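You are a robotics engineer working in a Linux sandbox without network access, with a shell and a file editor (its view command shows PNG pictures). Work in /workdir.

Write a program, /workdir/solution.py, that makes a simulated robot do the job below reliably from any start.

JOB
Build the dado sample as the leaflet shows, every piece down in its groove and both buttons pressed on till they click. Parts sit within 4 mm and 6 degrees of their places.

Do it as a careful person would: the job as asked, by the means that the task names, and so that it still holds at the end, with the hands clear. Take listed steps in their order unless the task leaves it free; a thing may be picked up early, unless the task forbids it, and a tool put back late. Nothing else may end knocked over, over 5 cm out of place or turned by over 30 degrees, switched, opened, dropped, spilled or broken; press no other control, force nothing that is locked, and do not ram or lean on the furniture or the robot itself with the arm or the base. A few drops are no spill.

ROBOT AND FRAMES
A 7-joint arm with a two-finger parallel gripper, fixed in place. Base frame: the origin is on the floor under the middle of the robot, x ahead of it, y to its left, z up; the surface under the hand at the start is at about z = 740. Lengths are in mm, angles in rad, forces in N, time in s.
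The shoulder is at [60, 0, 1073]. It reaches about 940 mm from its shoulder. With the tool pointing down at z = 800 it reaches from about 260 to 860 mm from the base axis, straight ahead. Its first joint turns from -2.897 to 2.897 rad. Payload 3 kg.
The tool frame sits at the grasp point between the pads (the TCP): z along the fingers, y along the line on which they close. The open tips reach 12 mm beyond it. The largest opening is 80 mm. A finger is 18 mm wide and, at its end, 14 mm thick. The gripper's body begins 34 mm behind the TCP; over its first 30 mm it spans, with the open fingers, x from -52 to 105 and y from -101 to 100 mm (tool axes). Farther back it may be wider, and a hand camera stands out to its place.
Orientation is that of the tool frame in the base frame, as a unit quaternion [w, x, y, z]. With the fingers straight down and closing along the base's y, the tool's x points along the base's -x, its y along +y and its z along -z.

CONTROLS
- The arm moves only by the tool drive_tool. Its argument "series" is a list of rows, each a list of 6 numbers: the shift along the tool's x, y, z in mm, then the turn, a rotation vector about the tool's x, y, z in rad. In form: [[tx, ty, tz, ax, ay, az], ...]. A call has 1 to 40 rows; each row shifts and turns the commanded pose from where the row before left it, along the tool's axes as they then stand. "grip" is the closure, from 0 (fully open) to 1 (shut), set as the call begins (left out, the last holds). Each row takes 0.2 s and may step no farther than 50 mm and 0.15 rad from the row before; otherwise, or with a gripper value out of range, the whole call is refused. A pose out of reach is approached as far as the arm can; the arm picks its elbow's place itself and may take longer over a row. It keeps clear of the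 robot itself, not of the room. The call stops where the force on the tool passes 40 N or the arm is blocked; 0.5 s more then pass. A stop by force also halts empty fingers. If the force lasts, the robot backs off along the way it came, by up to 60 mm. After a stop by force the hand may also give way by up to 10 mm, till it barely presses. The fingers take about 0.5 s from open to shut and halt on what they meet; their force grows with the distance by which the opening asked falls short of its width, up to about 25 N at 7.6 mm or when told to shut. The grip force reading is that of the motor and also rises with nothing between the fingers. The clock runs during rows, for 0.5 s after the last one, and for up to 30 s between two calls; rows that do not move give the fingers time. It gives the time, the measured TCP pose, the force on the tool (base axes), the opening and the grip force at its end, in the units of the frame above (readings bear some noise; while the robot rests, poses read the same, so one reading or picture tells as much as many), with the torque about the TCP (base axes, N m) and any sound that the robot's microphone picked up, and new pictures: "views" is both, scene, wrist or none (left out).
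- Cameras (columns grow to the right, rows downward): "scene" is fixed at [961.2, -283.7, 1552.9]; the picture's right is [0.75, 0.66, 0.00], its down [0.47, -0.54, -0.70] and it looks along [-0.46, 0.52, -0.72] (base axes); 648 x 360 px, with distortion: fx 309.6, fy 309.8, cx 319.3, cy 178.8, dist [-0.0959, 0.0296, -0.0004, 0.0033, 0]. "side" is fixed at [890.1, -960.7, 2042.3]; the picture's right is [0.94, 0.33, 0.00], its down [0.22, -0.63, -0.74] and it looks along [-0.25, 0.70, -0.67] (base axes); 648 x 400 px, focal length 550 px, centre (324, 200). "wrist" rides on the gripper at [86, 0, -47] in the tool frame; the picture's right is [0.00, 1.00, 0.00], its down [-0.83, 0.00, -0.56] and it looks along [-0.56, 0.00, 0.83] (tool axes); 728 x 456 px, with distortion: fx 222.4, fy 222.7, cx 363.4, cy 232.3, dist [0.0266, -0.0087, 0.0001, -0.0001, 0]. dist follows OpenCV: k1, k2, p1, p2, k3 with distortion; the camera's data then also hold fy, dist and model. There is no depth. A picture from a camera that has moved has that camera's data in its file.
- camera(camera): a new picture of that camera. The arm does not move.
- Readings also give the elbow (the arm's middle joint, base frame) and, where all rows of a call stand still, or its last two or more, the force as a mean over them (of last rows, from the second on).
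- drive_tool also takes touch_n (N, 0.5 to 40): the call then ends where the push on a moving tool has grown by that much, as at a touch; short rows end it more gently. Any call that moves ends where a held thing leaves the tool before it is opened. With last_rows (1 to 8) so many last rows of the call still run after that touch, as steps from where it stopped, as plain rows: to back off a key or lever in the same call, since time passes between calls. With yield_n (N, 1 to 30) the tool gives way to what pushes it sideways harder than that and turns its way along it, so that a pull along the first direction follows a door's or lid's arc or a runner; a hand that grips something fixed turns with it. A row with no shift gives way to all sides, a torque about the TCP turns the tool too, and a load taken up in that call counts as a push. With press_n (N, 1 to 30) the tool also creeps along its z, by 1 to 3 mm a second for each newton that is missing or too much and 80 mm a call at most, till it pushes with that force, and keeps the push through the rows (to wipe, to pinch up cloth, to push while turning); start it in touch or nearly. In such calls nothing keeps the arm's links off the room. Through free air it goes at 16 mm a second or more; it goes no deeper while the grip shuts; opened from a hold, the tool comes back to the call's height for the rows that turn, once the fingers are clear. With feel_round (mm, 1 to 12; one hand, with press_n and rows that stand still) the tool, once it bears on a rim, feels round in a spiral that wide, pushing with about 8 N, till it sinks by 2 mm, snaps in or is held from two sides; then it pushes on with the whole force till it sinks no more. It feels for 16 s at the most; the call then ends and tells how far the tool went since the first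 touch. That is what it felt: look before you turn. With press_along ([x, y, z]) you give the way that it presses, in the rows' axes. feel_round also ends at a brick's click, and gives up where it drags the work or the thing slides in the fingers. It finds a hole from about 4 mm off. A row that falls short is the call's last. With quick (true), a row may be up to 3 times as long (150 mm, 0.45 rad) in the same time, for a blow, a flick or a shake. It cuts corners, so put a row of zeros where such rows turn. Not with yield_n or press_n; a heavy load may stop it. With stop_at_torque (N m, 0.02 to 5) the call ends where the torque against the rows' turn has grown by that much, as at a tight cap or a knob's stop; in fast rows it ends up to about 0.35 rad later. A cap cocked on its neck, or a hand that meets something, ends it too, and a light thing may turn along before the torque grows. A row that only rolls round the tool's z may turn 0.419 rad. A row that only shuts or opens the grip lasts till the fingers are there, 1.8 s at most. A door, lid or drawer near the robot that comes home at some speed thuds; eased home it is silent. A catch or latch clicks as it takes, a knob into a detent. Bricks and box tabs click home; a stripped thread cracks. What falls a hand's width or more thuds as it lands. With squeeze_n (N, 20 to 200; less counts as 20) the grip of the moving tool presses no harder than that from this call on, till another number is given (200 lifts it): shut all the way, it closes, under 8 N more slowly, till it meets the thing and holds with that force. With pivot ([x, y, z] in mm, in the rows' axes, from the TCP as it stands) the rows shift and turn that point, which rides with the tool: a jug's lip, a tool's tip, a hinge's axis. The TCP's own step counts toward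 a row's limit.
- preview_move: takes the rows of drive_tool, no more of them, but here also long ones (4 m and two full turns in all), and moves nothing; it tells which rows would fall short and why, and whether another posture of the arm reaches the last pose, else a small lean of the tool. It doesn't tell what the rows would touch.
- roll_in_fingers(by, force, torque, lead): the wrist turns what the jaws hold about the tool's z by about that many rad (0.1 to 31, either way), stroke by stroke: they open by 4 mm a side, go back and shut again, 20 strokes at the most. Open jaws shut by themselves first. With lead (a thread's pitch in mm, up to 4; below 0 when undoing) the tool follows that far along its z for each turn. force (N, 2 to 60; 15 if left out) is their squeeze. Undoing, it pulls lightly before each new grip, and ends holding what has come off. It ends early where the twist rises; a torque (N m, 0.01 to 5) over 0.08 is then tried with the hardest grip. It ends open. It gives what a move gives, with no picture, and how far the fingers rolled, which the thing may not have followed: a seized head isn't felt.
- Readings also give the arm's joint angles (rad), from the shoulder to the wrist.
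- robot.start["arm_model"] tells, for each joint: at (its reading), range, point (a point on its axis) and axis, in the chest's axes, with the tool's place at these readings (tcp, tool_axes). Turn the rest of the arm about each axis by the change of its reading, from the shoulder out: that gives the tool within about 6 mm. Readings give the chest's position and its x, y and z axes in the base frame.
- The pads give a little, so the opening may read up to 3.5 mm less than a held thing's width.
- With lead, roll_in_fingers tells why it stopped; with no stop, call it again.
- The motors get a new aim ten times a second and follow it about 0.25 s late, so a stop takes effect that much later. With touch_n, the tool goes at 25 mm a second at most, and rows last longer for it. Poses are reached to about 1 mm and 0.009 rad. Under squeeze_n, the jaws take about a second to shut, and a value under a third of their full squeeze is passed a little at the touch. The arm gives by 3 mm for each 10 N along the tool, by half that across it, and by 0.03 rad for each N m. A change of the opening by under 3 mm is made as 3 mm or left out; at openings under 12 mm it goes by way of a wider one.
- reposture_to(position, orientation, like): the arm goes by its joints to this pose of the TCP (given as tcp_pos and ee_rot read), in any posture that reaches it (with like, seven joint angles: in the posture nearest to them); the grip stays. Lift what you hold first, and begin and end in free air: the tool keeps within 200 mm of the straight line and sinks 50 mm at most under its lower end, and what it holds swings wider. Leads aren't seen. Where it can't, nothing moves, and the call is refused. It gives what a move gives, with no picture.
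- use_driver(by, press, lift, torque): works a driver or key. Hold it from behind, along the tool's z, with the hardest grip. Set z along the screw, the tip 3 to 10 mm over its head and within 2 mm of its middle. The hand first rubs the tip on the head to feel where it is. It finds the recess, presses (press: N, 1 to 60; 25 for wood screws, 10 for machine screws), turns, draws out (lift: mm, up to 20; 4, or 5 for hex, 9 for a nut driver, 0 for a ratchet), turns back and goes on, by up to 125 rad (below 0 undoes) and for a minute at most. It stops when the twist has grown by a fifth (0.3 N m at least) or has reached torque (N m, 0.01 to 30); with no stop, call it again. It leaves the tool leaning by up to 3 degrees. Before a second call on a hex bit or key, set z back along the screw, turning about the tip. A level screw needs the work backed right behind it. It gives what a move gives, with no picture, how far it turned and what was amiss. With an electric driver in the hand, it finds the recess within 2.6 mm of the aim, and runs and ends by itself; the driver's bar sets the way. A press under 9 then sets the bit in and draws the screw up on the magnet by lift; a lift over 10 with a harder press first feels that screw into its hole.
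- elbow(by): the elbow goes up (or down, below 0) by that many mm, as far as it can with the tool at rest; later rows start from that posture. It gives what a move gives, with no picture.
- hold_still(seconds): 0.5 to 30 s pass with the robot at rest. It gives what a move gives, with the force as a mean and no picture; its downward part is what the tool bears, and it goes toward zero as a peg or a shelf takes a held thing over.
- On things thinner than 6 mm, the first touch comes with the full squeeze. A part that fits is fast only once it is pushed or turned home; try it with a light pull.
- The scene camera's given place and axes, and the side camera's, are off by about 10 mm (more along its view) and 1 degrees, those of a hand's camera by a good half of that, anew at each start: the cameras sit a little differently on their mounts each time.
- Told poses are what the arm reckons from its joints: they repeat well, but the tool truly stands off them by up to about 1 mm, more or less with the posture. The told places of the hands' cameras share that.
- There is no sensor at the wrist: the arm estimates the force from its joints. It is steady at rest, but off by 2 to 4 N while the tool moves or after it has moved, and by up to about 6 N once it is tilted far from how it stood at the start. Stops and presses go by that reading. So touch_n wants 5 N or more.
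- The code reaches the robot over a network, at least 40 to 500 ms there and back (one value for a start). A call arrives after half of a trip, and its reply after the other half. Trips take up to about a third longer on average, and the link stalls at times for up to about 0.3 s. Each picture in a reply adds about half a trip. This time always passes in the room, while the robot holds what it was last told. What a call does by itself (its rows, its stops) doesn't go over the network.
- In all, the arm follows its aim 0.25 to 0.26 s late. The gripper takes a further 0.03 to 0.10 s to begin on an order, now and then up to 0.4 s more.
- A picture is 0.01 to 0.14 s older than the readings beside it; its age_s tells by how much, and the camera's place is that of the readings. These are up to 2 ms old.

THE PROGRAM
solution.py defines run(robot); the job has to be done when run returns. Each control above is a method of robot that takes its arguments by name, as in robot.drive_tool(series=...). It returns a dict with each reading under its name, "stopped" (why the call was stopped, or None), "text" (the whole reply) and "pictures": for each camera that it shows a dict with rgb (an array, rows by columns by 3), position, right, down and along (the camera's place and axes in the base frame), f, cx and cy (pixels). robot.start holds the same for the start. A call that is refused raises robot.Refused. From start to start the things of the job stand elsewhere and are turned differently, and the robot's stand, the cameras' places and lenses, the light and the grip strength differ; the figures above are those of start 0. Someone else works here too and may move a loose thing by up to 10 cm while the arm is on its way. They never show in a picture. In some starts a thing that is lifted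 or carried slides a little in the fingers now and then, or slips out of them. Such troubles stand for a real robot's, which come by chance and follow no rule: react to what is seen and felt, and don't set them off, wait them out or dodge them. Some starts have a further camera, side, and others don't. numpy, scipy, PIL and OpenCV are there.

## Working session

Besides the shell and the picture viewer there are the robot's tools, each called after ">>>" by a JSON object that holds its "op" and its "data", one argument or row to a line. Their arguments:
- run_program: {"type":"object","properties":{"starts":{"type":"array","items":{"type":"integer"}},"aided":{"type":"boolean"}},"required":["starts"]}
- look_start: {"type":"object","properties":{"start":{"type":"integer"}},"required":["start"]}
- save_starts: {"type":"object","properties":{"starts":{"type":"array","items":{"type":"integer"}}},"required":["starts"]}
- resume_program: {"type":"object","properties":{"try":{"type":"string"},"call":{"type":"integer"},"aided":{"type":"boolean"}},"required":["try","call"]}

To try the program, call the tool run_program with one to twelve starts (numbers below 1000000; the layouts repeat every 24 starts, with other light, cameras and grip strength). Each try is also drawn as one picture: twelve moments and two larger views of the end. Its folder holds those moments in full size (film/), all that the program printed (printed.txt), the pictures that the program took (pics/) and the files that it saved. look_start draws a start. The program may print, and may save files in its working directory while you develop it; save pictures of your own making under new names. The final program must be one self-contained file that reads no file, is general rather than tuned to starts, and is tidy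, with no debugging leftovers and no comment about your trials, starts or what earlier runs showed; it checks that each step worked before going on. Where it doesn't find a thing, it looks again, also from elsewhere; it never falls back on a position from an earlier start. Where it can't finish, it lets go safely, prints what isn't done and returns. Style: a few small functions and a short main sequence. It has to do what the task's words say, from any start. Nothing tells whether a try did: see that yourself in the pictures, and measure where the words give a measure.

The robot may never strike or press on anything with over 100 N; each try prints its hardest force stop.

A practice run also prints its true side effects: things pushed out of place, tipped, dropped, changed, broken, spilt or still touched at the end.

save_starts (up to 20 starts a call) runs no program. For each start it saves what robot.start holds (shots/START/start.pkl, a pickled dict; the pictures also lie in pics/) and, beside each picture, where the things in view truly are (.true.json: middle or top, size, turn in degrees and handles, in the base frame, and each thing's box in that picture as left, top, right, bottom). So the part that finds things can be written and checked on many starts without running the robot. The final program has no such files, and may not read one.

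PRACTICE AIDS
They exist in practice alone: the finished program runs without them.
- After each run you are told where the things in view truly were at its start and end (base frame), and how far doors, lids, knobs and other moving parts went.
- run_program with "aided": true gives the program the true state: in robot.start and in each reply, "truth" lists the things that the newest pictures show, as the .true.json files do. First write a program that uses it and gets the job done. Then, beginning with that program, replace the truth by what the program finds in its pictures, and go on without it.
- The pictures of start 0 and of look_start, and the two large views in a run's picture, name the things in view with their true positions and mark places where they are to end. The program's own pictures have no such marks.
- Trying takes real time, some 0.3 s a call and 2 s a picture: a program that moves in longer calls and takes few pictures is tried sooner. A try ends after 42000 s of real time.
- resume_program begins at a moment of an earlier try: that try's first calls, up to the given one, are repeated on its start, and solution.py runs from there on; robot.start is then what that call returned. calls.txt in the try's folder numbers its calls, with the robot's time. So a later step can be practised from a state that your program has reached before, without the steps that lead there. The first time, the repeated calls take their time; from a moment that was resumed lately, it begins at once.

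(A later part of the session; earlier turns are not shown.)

View /workdir/v/z1.png

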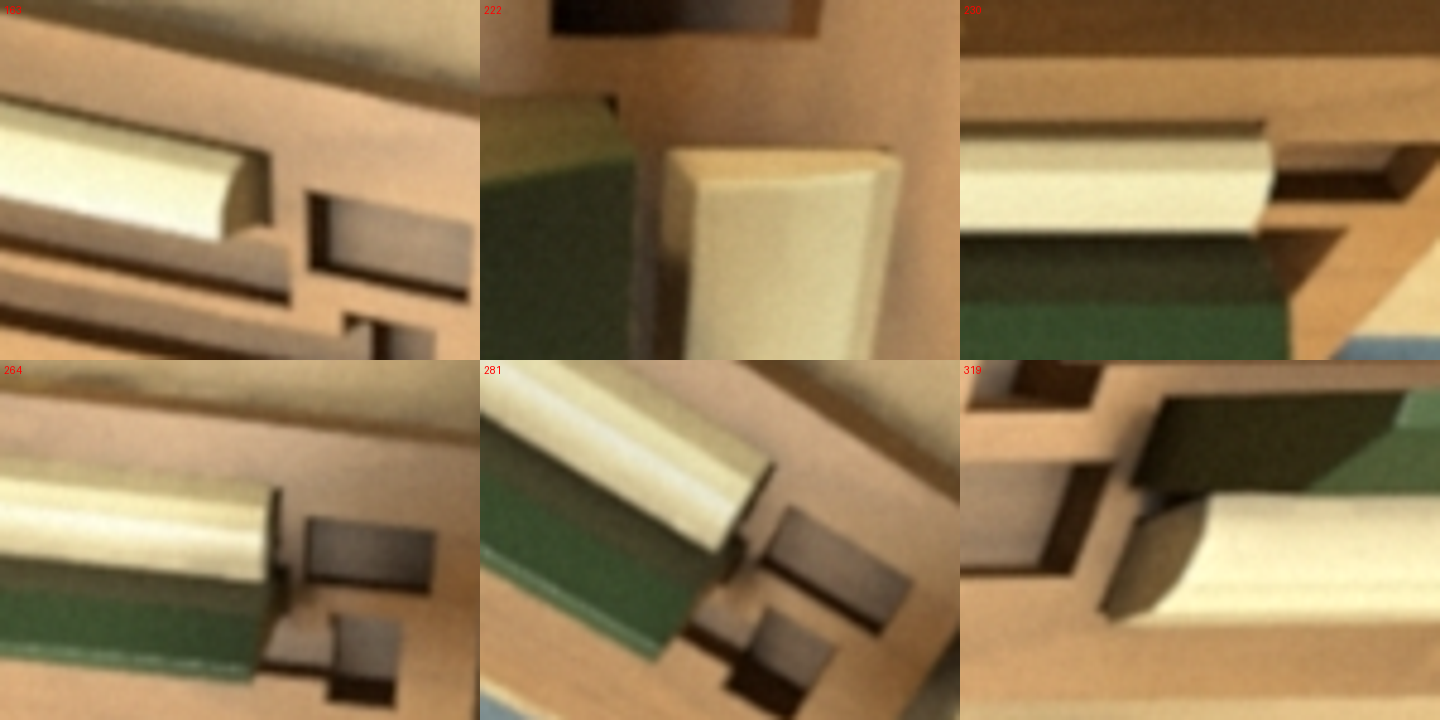

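```bash
cd /workdir
cat src/i_plan.py src/g_arm.py
```

```text
# ---------------------------------------------------------------- how to get a part to a place

PAD_AHEAD = 3.0
LEANS = (0, 10, 20, 27, 35, 45, 55, 63, 70, 80)
FINGER_GAPS = (10.0, 6.0, 4.0, 2.5)
WORK_ROOM = Boxes.of([(-290, 290, -200, -55, -20, 40)])
BEHIND = Boxes.of([(-300, 300, 40, 500, -100, 100)])
Hold = namedtuple("Hold", "tool width cost")  # the tool's pose in the part's frame and the width between the pads
Effort = namedtuple("Effort", "cost blockers room", defaults=([], NOTHING))
OUT_OF_REACH = Effort(np.inf)
Move = namedtuple("Move", "like hold place last blockers room")
Shove = namedtuple("Shove", "tool opening shift press")
Stroke = namedtuple("Stroke", "rake hold place shift")
RAKE_HOLDS = [Hold(frame((-115, 0, 19.5)) @ turned(Z, yaw) @ turned(Y, 180 - lean) @ frame(-PAD_AHEAD * Z), 24, 0)
              for yaw, lean in ((0, 20), (180, -20), (180, -35), (180, -48), (0, 0), (180, 0))]
RAKE_SETS = [(slope, turn) for slope in (30, 20, 42, 55) for turn in (180, 90, 270) if slope > 20 or turn != 180]


@functools.cache
def holds_of(kind):
    shape, found = kind.shape, []
    for axis in np.flatnonzero(shape.size < 60)[:1 if kind.round else 3]:
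        spots = [(shape.middle[k],) if k == axis else values for k, values in enumerate(kind.spots)]
        for ranked, side, quarter, angle in itertools.product(itertools.product(*map(enumerate, spots)), (1, -1), range(4), LEANS):
            (ranks, spot), y, z = zip(*ranked), side * np.eye(3)[axis], np.eye(3)[axis - 1]
            tool = frame(spot, np.c_[np.cross(y, z), y, z]) @ turned(Y, 90 * quarter + angle) @ frame(-PAD_AHEAD * Z)
            end_in_sight = abs(spot[0]) < 20 or min(spot[0] * tool[0, [0, 2]]) > -1
            if end_in_sight and PALM.at(tool).gap(shape.bulk) > 2.5:
                found.append(Hold(tool, shape.size[axis], 0.1 * sum(ranks)))
    return found


@functools.cache
def askew_holds_of(kind):
    """Holds with the hand tipped sideways to the part's faces: good enough to lift it out of a tight place."""
    bulk, found = kind.shape.bulk, []
    for hold, roll, back in itertools.product(holds_of(kind), np.radians((12, -12, 18, -18, 24, -24)), (0, 4)):
        tool = hold.tool @ frame((PAD_AHEAD - back) * Z, roll * X) @ frame(-PAD_AHEAD * Z)
        width, pads = hold.width / np.cos(roll) + 24 * abs(np.tan(roll)), np.outer((1, -1), Y) * (hold.width / 2 - 2) + (PAD_AHEAD + 3) * Z
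        if width < 70 and bulk.depth(apply(tool, pads)).max() < 0 and hand_boxes(width + 5).at(tool).gap(bulk, 3) > 2:
            found.append(Hold(tool, width, hold.cost + 4 * abs(roll)))
    return found


def room_for(tool, width, obstacles):
    """The widest opening that leaves the fingers as much room outside as inside, and the hand's clearance then."""
    gaps = [hand_boxes(width + 2 * gap).at(tool).gap(obstacles, 12) for gap in FINGER_GAPS]
    best = np.argmax(np.minimum(gaps, FINGER_GAPS) + 0.01 * np.array(gaps))
    return width + 2 * FINGER_GAPS[best], gaps[best]


def rests_for(bench, part, keep_clear=NOTHING):
    """Poses in which the part can be put down for a while, on flat ground away from edges and tall things, each with a cost."""
    shape, pitch, rests = part.kind.shape, 8, []
    plan = lattice((-596, 600, -316, 120), pitch)
    grid = apply(bench.kit, plan)
    spots, level = grid.reshape(-1, 3), bench.kit[2, 3] + 1
    spots[:, 2] = ground(Boxes.join([bench.boxes(part), BEHIND.grown(-30).at(bench.kit), keep_clear, *bench.snags]), spots)
    cost = np.maximum(130 - pitch * ndimage.distance_transform_edt(grid[..., 2] < level + 50), 0).ravel() / 60
    cost += np.maximum(np.abs(np.linalg.norm(spots[:, :2], axis=1) - 540) - 100, 0) / 100
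    cost += np.maximum(120 + Boxes.of([(*TABLE_SPAN[:4], -200, 200)]).depth(plan.reshape(-1, 3)), 0) / 60
    cost += np.linalg.norm(plan + 130 * Y, axis=2).ravel() / 600 + np.where(spots[:, 2] < level, 0, np.inf)
    for face, yaw in itertools.product(part.kind.faces + part.kind.ends, range(0, 360, 30)):
        R, lift = turned(Z, yaw)[:3, :3] @ face, np.abs(face[2]) @ shape.size / 2
        footprint = (np.abs(lattice((-200, 201, -200, 201), pitch) @ R) < shape.size / 2 + 12).all(2).astype(np.uint8)
        flat = cv2.morphologyEx(grid[..., 2], cv2.MORPH_GRADIENT, footprint, borderValue=0).ravel() < 1
        free = np.flatnonzero(flat & np.isfinite(cost) & (not part.kind.round or abs(face[2, 2]) > 0.9))
        for k in free[fittest(spots[free] / 4, -cost[free], 4, 1)]:
            rests.append((frame(spots[k] + lift * Z, bench.kit[:3, :3] @ R) @ frame(-shape.middle), cost[k] + 6 * (lift > 100)))
    return rests + cradles(bench, part)


def cradles(bench, part):
    """Rests over the racks' empty slots: for a button on its side, where it can't roll, and for the top rail on a tenon."""
    if part.kind not in (BUTTON, TOP_RAIL):
        return []
    height, axis, yaws, cost = (26.8, X, (90, 270), 0.5) if part.kind is BUTTON else (154.5, Y, (0, 180), 6)
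    spots = apply(bench.kit, [(x, y, height) for x in (-RACK_X, RACK_X) for y in RACK_YS[:2]])
    free = ground(Boxes.join([bench.boxes(part), *bench.snags]), spots) < bench.kit[2, 3] + 19
    return [(frame(spot, bench.kit[:3, :3]) @ turned(Z, yaw) @ turned(axis, side) @ frame(-part.kind.shape.middle), cost)
            for spot in spots[free] for yaw in yaws for side in (90, 270)]


def next_faces(bench, button):
    """Poses that take a button on towards its foot: from its head onto its side, and from there upright."""
    shape, goals = button.kind.shape, []
    rests = cradles(bench, button) if button.pose[2, 2] < -0.2 else [rest for rest in rests_for(bench, button) if rest[0][2, 2] > 0.9]
    for (rest, cost), tip in itertools.product(rests, (0, 10, -10, 20, -20, 27, -27)):
        tipped = rest @ button.kind.about_middle(turned(X, tip))
        low, level = (apply(T, shape.corners)[:, 2].min() for T in (tipped, rest))
        if tipped[2, 2] > button.pose[2, 2] + 0.25:
            goals.append((shifted(tipped, (level - low) * Z), cost + abs(tip) / 30))
    return goals


def cheapest_way(cost, first, last):
    """The cost of the cheapest chain (place, hold), (next place, same hold), ... from a first place to a last, and the chain."""
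    reach, trail, best, way = np.where(first, 0, np.inf).astype(cost.dtype), [], np.inf, []
    while len(trail) < 4 and reach.min() < best:
        trail.append((reach, (reach[:, None] + cost).min(0)))
        reach = (trail[-1][1] + cost).min(1)
        place = np.where(last, reach, np.inf).argmin()
        if last[place] and reach[place] < best:
            best, way = reach[place], []
            for before, held in trail[::-1]:
                hold = (held + cost[place]).argmin()
                way = [((before + cost[:, hold]).argmin(), hold), (place, hold)] + way
                place = way[0][0]
    return best, way


class Planner:
    """Finds how to bring a part to one of some goals, by way of rests and with loose parts moved aside if need be."""

    def __init__(self, joints, bench, part, movable=(), mouth=0, holds=()):
        self.joints, self.bench, self.part, self.holds = joints, bench, part, holds or holds_of(part.kind)
        self.headroom = max(120, mouth + 38)
        self.movable = {other: other.boxes.grown(2.5 * (other.kind.shape.size[2] > 55)) for other in movable}
        self.fixed = bench.boxes(part, *movable)
        self.tools = np.array([hold.tool for hold in self.holds])

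    def leanings(self, place):
        """For each hold, how far the hand leans and the part's weight twists it; infinite under the table or out of reach."""
        tools = place @ self.tools
        lowest = (tools[:, 2, :3] @ hand_boxes(30).corners().T).min(1) + tools[:, 2, 3]
        lean, tilt = np.arccos(np.clip(-tools[:, 2, 2], -1, 1)), np.abs(tools[:, 2, 1])
        lever = np.linalg.norm((tools[:, :3, 3] - apply(place, self.part.kind.shape.middle))[:, :2], axis=1)
        return np.where(((lowest > TABLE_Z) | (tilt > 0.1)) & (lean < 1.6) & (tilt < 0.65) & self.joints.within_reach(tools),
                        lean * (1 + lean) + 2 * tilt + lever / 40 + [hold.cost for hold in self.holds], np.inf)

    def hand_at(self, place, hold):
        """The hand's boxes, or None if it would touch what can't be moved."""
        hand = hand_boxes(hold.width + 2 * FINGER_GAPS[-1]).at(place @ hold.tool)
        return hand if hand.gap(self.fixed, 2) > 1.2 and hand.gap(ROBOT_FOOT) > 25 else None

    def effort(self, place, hold, headroom=120):
        """How awkward this hold is there and above (infinite: can't be done), the loose parts in its way, and the room it takes."""
        tool, hand = place @ hold.tool, self.hand_at(place, hold)
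        if not hand:
            return Effort(np.inf)
        strain = 0
        for height in (headroom, 50, 0):
            low = self.joints.posture(shifted(tool, height * Z))
            strain = max(strain, self.joints.strain(low))
            if strain > 2 or self.joints.links(low).gap(self.fixed) < 10:
                return OUT_OF_REACH
        room = Boxes.join([hand.grown(0.5), self.joints.links(low).grown(8)])
        lifted = self.part.kind.shape.bulk.at(shifted(place, 7 * Z)).grown(-2.5)
        blockers = [other for other, boxes in self.movable.items() if min(room.gap(boxes, 1), lifted.gap(other.boxes, 1)) < 0]
        staying = Boxes.join([self.fixed, *(boxes for other, boxes in self.movable.items() if other not in blockers)])
        tight = max(0, 3 / (room_for(tool, hold.width, staying)[1] + 0.5) - 0.5)
        return Effort(tight + max(0, strain - 0.25) + 6 * len(blockers), blockers, room)

    def first_move(self, start, goals, rests):
        """The first move of the best way from a pose, if there is one, given (pose, cost) of the goals and of the rests."""
        alike, turns = self.part.kind.alike, self.tools[:, :3, :3]
        places, prices = zip(*[(start @ like, 0) for like in alike], *goals, *rests)
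        cost = np.array([self.leanings(place) + price + 1.7 for place, price in zip(places, prices)], np.float32)
        for k, miss in itertools.product(range(len(alike)), self.part.misses):
            cost[k] += 3 * ((places[k][:3, :3] @ turns * miss[:3, :3]).sum((1, 2)) > 2.9)
        index, known, failures, best = np.arange(len(places)) - len(alike), {}, np.zeros(len(places)), (np.inf, [])
        last = (index >= 0) & (index < len(goals))
        while len(known) < 8000:
            least, way = cheapest_way(cost, index < 0, last)
            if best[0] <= least + 0.01 + len(known) / 1000:
                break
            for place, hold in sorted(set(way) - set(known)):
                effort = known[place, hold] = self.effort(places[place], self.holds[hold], self.headroom if last[place] else 120)
                cost[place, hold] += effort.cost - 0.2
                cost[place] += 3 * (effort is OUT_OF_REACH) * (turns == turns[hold]).all((1, 2))
                if effort.cost == np.inf:
                    failures[place] += 1
                    if failures[place] == 40:
                        cost[place, [k for k in np.flatnonzero(cost[place] < np.inf) if not self.hand_at(places[place], self.holds[k])]] = np.inf
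                    break
            else:
                best = min(best, (sum(cost[stop] for stop in way), way))
        way, efforts = best[1], [known[stop] for stop in best[1]]
        return way and Move(alike[way[0][0]], self.holds[way[0][1]], places[way[1][0]], len(way) == 2,
                            sum((e.blockers for e in efforts), []), Boxes.join(e.room for e in efforts))

    def askew_holds(self):
        """The askew holds for which the hand has room where the part lies."""
        places = [self.part.pose @ like for like in self.part.kind.alike]
        return [hold for hold in askew_holds_of(self.part.kind)
                if any(place[2] @ hold.tool[:, 2] < -0.6 and self.hand_at(place, hold) for place in places)]

    def touches(self, shift):
        """Where fingertips slide the part by a shift, behind it or on it, with their opening and the force to press with."""
        part, way, others = self.part, unit(shift), self.bench.boxes(self.part)
        corners, across = part.boxes.corners(), np.cross(unit(shift), Z)
        half, top, opening = np.ptp(corners @ way) / 2, corners[:, 2].max(), 80 * (np.ptp(corners @ across) > 120)
        track = lattice((-15, 35 + np.linalg.norm(shift), opening / 2 - 3, opening / 2 + 16), 3).reshape(-1, 3)
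        tracks = np.r_[track, track * (1, -1, 1)] @ (way, across, Z)
        for aside in (0, 35, -35) if opening else (0,):
            behind = part.middle * (1, 1, 0) - (half + 18) * way + aside * across
            floor = ground(others, behind + tracks).max()
            if top > floor + 5 and np.abs(across @ part.pose[:3, :3]).max() > 0.98:
                yield behind + (floor + 1.7) * Z, opening, 0
        for ahead in (0, half - 9) * bool(half > 0.8 * np.ptp(corners[:, 2])):
            point = part.middle + ahead * way
            height = ground(part.boxes, point[None])[0]
            if height > part.middle[2]:
                yield point * (1, 1, 0) + height * Z, 0, 7

    def shove_by(self, shift):
        """How the hand can slide the part by a shift, if it can."""
        way, others = unit(shift), self.bench.boxes(self.part)
        for lean, (point, opening, press), yaw in itertools.product((0, 25, -25, 45, -45), self.touches(shift), (0, 180, 90, 270)):
            tool = tips_at(point, frame(rot=np.c_[way, np.cross(way, Z), -Z]) @ turned(Z, yaw) @ turned(Y, lean), opening)
            lead = hand_boxes(opening).at(tool).gap(self.part.boxes)
            path = [shifted(tool, k * (shift + (lead + 2) * way)) for k in np.linspace(0, 1, 8)]
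            if (lead > (-3 if press else 2) and not (opening and yaw % 180)
                    and all(hand_boxes(opening).at(T).gap(others) > 1 for T in path)
                    and all(self.joints.strain(self.joints.posture(T)) < 2 for T in (tool, path[-1], shifted(tool, 60 * Z)))):
                return Shove(tool, opening, (path[-1] - tool)[:3, 3], press)
        return None

    def slides(self, lengths, bearings):
        """The shifts over the ground for which the part has room, each with its pose after it."""
        part, others = self.part, self.bench.boxes(self.part)
        for length, bearing in itertools.product(lengths, bearings):
            shift = length * turned(Z, bearing)[:3, 0]
            end = levelled(part.kind, shifted(part.pose, shift), others)
            free = min(part.boxes.at(frame(k * shift + 3 * Z)).gap(others) for k in np.linspace(0, 1, 12)) > min(0, part.boxes.gap(others))
            on_table = Boxes.of([(*TABLE_SPAN[:4], -200, 200)]).at(self.bench.kit).depth(part.middle[None] + shift)[0] < -12
            if free and on_table and part.kind.shape.bulk.at(end).gap(others) > -1:
                yield shift, end

    def first_shove(self, goals, rests):
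        """The shortest slide by hand after which there is a way, if there is one."""
        heading = bearing_of(self.part.pose[:3, np.abs(self.part.pose[2, :3]).argmin()])
        for shift, end in self.slides((10, 20, 32, 50, 75, 110), heading + np.array((0, 90, 180, 270, 45, 135, 225, 315))):
            shove = self.shove_by(shift)
            if shove and self.first_move(end, goals, rests):
                return shove
        return None

    def stroke_by(self, shift, rail, hold):
        """How a rail in this hold, sloping down, can draw or sweep the part by a shift, if it can."""
        part, way, raker = self.part, unit(shift), Planner(self.joints, self.bench, rail, holds=[hold])
        foot = part.middle * (1, 1, 0) + (part.boxes.corners()[:, 2].min() + 2) * Z
        body, others = Boxes.join([rail.kind.shape.bulk, hand_boxes(hold.width).at(hold.tool)]), self.bench.boxes(part, rail)
        for slope, turn in RAKE_SETS:
            place = frame(foot) @ turned(Z, bearing_of(way) + turn) @ frame(14 * X) @ turned(Y, slope) @ frame(-136.5 * X)
            back = next((by for by in range(0, 150, 3) if body.at(shifted(place, -by * way)).gap(part.boxes) > 0), None)
            if back is not None and raker.leanings(shifted(place, -back * way))[0] < np.inf:
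                lag = 18 * way * (turn == 180)  # a rail that draws rides up a little first
                path = [shifted(place, step - back * way) for step in np.linspace(-14 * way, shift + lag, 14)]
                if all(body.at(T).gap(others) > 1 for T in path) and max(raker.effort(T, hold).cost for T in (path[0], path[-1])) < np.inf:
                    return Stroke(rail, hold, path[0], (path[-1] - path[0])[:3, 3])
        return None

    def strokes(self, goals, rests):
        """Strokes with the top rail, in easy holds first: those after which there is a way, then those that bring the part nearer."""
        part, options, nearer = self.part, [], []
        for rail, hold in itertools.product([other for other in self.movable if other.kind is TOP_RAIL], RAKE_HOLDS):
            taker = Planner(self.joints, self.bench, rail, self.bench.loose(rail, part), holds=[hold])
            cost = min(taker.leanings(rail.pose @ like)[0] + taker.effort(rail.pose @ like, hold).cost for like in TOP_RAIL.alike)
            options += [(cost, rail, hold)] * bool(cost < np.inf)
        slides = sorted(self.slides((30, 60, 100, 150), bearing_of(self.bench.kit[:3, 0]) + np.arange(0, 360, 22.5)),
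                        key=lambda slide: np.linalg.norm((part.middle + slide[0])[:2]))
        for _, rail, hold in sorted(options, key=lambda option: option[0]):
            strokes = [(stroke, end) for shift, end in slides for stroke in [self.stroke_by(shift, rail, hold)] if stroke]
            yield from itertools.islice((stroke for stroke, end in strokes if self.first_move(end, goals, rests)), 1)
            nearer += [stroke for stroke, _ in strokes[:1] if unit(part.middle[:2]) @ stroke.shift[:2] < -30]
        yield from nearer

    def best_rest(self, rests):
        """The best of the rests that can be reached with the first hold, if any."""
        rests = sorted(((self.leanings(place)[0] + price, place) for place, price in rests), key=lambda rest: rest[0])
        return next((place for cost, place in rests if cost < np.inf and self.effort(place, self.holds[0]).cost < np.inf), None)


def paced(poses, stride):
    """Some of the closely spaced poses, so that a move starts and ends gently, and a pause."""
    n = int(len(poses) / stride) + 1
    t = np.arange(1, n + 1) / n
    return [poses[int(k)] for k in np.ceil((3 - 2 * t) * t * t * len(poses) - 1e-9) - 1] + [poses[-1]]


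def stepped(a, b, pitch):
    """Evenly spaced joint angles from a (left out) to b."""
    return np.linspace(a, b, int(np.ceil(np.abs(b - a).max() / pitch)) + 1)[1:]


class Arm:
    """The robot with what has been learnt of it: where its camera sits and how far its readings are off."""

    def __init__(self, robot):
        self.robot, self.reply, self.joints = robot, robot.start, Kinematics(robot.start)
        self.drift, self.mount, self.clicks = np.eye(4), np.eye(4), 0
        self.camera = inv(self.told) @ camera_pose(robot.start["pictures"]["wrist"])

    @property
    def told(self):
        w, x, y, z = self.reply["ee_rot"]
        return frame(self.reply["tcp_pos"], Rotation.from_quat([x, y, z, w]).as_matrix())

    @property
    def pose(self):
        return self.drift @ self.told

    @property
    def opening(self):
        return self.reply["gripper_width"]

    def drive(self, aims, **options):
        """Leads the tool through these poses. False if it was stopped or fell short."""
        poses = [self.pose]
        for aim in aims:
            poses += between(poses[-1], aim, 48, 8.3)
        steps = [inv(a) @ b for a, b in zip(poses, poses[1:])]
        for k in range(0, len(steps), 40):
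            rows = [[*step[:3, 3].tolist(), *rotvec(step).tolist()] for step in steps[k:k + 40]]
            self.reply = self.robot.drive_tool(series=rows, **options)
            self.clicks += any(sound in str(self.reply.get("heard")) for sound in ("snap", "click"))
            if self.reply["stopped"] or apart(self.pose, poses[k + len(rows)])[0] > 15:
                return False
        return True

    def follow(self, legs, stride=7, **options):
        return self.drive([pose for leg in legs for pose in paced(leg, stride)], **options)

    def rise(self, by):
        return self.follow([between(self.pose, shifted(self.pose, by * Z))])

    def grip(self, opening):
        self.drive([self.pose], grip=float(np.clip(1 - opening / 80, 0, 1)), squeeze_n=60)

    def settle(self, goal, points=((0, 0, 0),), within=0.25):
        """Brings points that ride with the tool to their places. The joints stick, so each try comes from a little above."""
        for k in range(12):
            misses = apply(goal, points) - apply(self.pose, points)
            miss = misses.mean(0)
            askew = k < 6 and (apart(self.pose, goal)[1] > 0.35 or np.abs(misses - miss)[:, :2].max() > 1.5 * within)
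            if np.abs(miss * (1, 1, 0.4)).max() < within and not askew:
                return
            aim = goal if askew else shifted(self.pose, miss)
            if not self.drive([shifted(aim, 2.5 * Z), aim, aim], touch_n=10):
                return

    def picture(self):
        """A picture from the hand. Its place is taken from the tool's, with which the camera's told place doesn't quite agree."""
        self.reply = {**self.reply, **self.robot.camera(camera="wrist")}
        data = self.reply["pictures"]["wrist"]
        tool = frame(self.reply["tcp_pos"], (camera_pose(data) @ inv(self.camera))[:3, :3])
        picture = Picture(data, tool, self.opening)
        picture.pose = tool @ self.camera @ self.mount
        return picture

    def looking(self, target, lean, bearing, distance):
        """The tool's pose that points the camera at a target, leaning from straight down towards a bearing."""
        view = turned(Z, bearing) @ turned(Y, -lean) @ frame(rot=np.c_[Y, X, -Z])
        return frame(target) @ view @ frame((0, 0, -distance)) @ inv(self.camera)

    def crossing(self, goal, obstacles, load):
        """Postures from over the tool to over the goal, on the lowest way that keeps arm and load well clear."""
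        joints, body = self.joints, Boxes.join([hand_boxes(self.opening), load])

        def clear(q):
            hand = body.at(joints.chain(q)[0])
            return min(hand.gap(ROBOT_FOOT), Boxes.join([hand, joints.links(q)]).gap(obstacles)) > 20
        ends, ways = [np.array(self.reply["joint angles"]), None], []
        for height in np.arange(min(self.pose[2, 3], goal[2, 3]), TABLE_Z + 560, 20):
            here, there = (shifted(T, max(0, height - T[2, 3]) * Z) for T in (self.pose, goal))
            risen = joints.solve(here, ends[0])  # the elbow stays as it is while the tool goes up
            higher = risen if np.isfinite(joints.strain(risen)) else joints.posture(here), joints.posture(there)
            ends = [new if np.isfinite(joints.strain(new)) else old for old, new in zip(ends, higher)]
            if all(q is not None and clear(q) for q in ends):
                ways += [(height + 1500 * lift, np.array(ends) - lift * np.eye(7)[1], ends) for lift in (0, 0.15, 0.3, 0.5)]
                ways.sort(key=lambda way: way[0])
            while ways and (ways[0][0] <= height or height >= TABLE_Z + 540):
                _, lifted, (first, last) = ways.pop(0)
                knots = [first, *lifted, last]
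                if all(clear(q) for a, b in zip(knots, knots[1:]) for q in stepped(a, b, 0.06)):
                    return [first] + [q for a, b in zip(knots, knots[1:]) for q in stepped(a, b, 0.8)]
        return None

    def travel(self, goal, hazards, load=NOTHING):
        """Goes up, across, clear of the widest hazards that leave a way, and down to the goal, gently at last. False if it can't."""
        way = next(filter(None, (self.crossing(goal, obstacles, load) for obstacles in hazards)), None)
        risen = way is not None and self.rise(self.joints.chain(way[0])[0][2, 3] - self.pose[2, 3])
        if way is None or self.reply["stopped"]:
            return False
        for q in way[int(risen):]:
            T = self.joints.chain(q)[0]
            x, y, z, w = Rotation.from_matrix(T[:3, :3]).as_quat().tolist()
            try:
                self.reply = self.robot.reposture_to(position=T[:3, 3].tolist(), orientation=[w, x, y, z], like=q.tolist())
            except self.robot.Refused as refusal:
                print("REFUSED", refusal, q, self.reply["joint angles"])  # DEV
                return False
            if self.reply["stopped"]:
                return False
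        body, down = Boxes.join([hand_boxes(self.opening), load]), between(self.pose, goal)
        free = list(itertools.takewhile(lambda T: body.at(T).gap(hazards[0]) > 15, down))
        return self.follow([free] * bool(free)) and self.drive(down[len(free):], touch_n=15)
```

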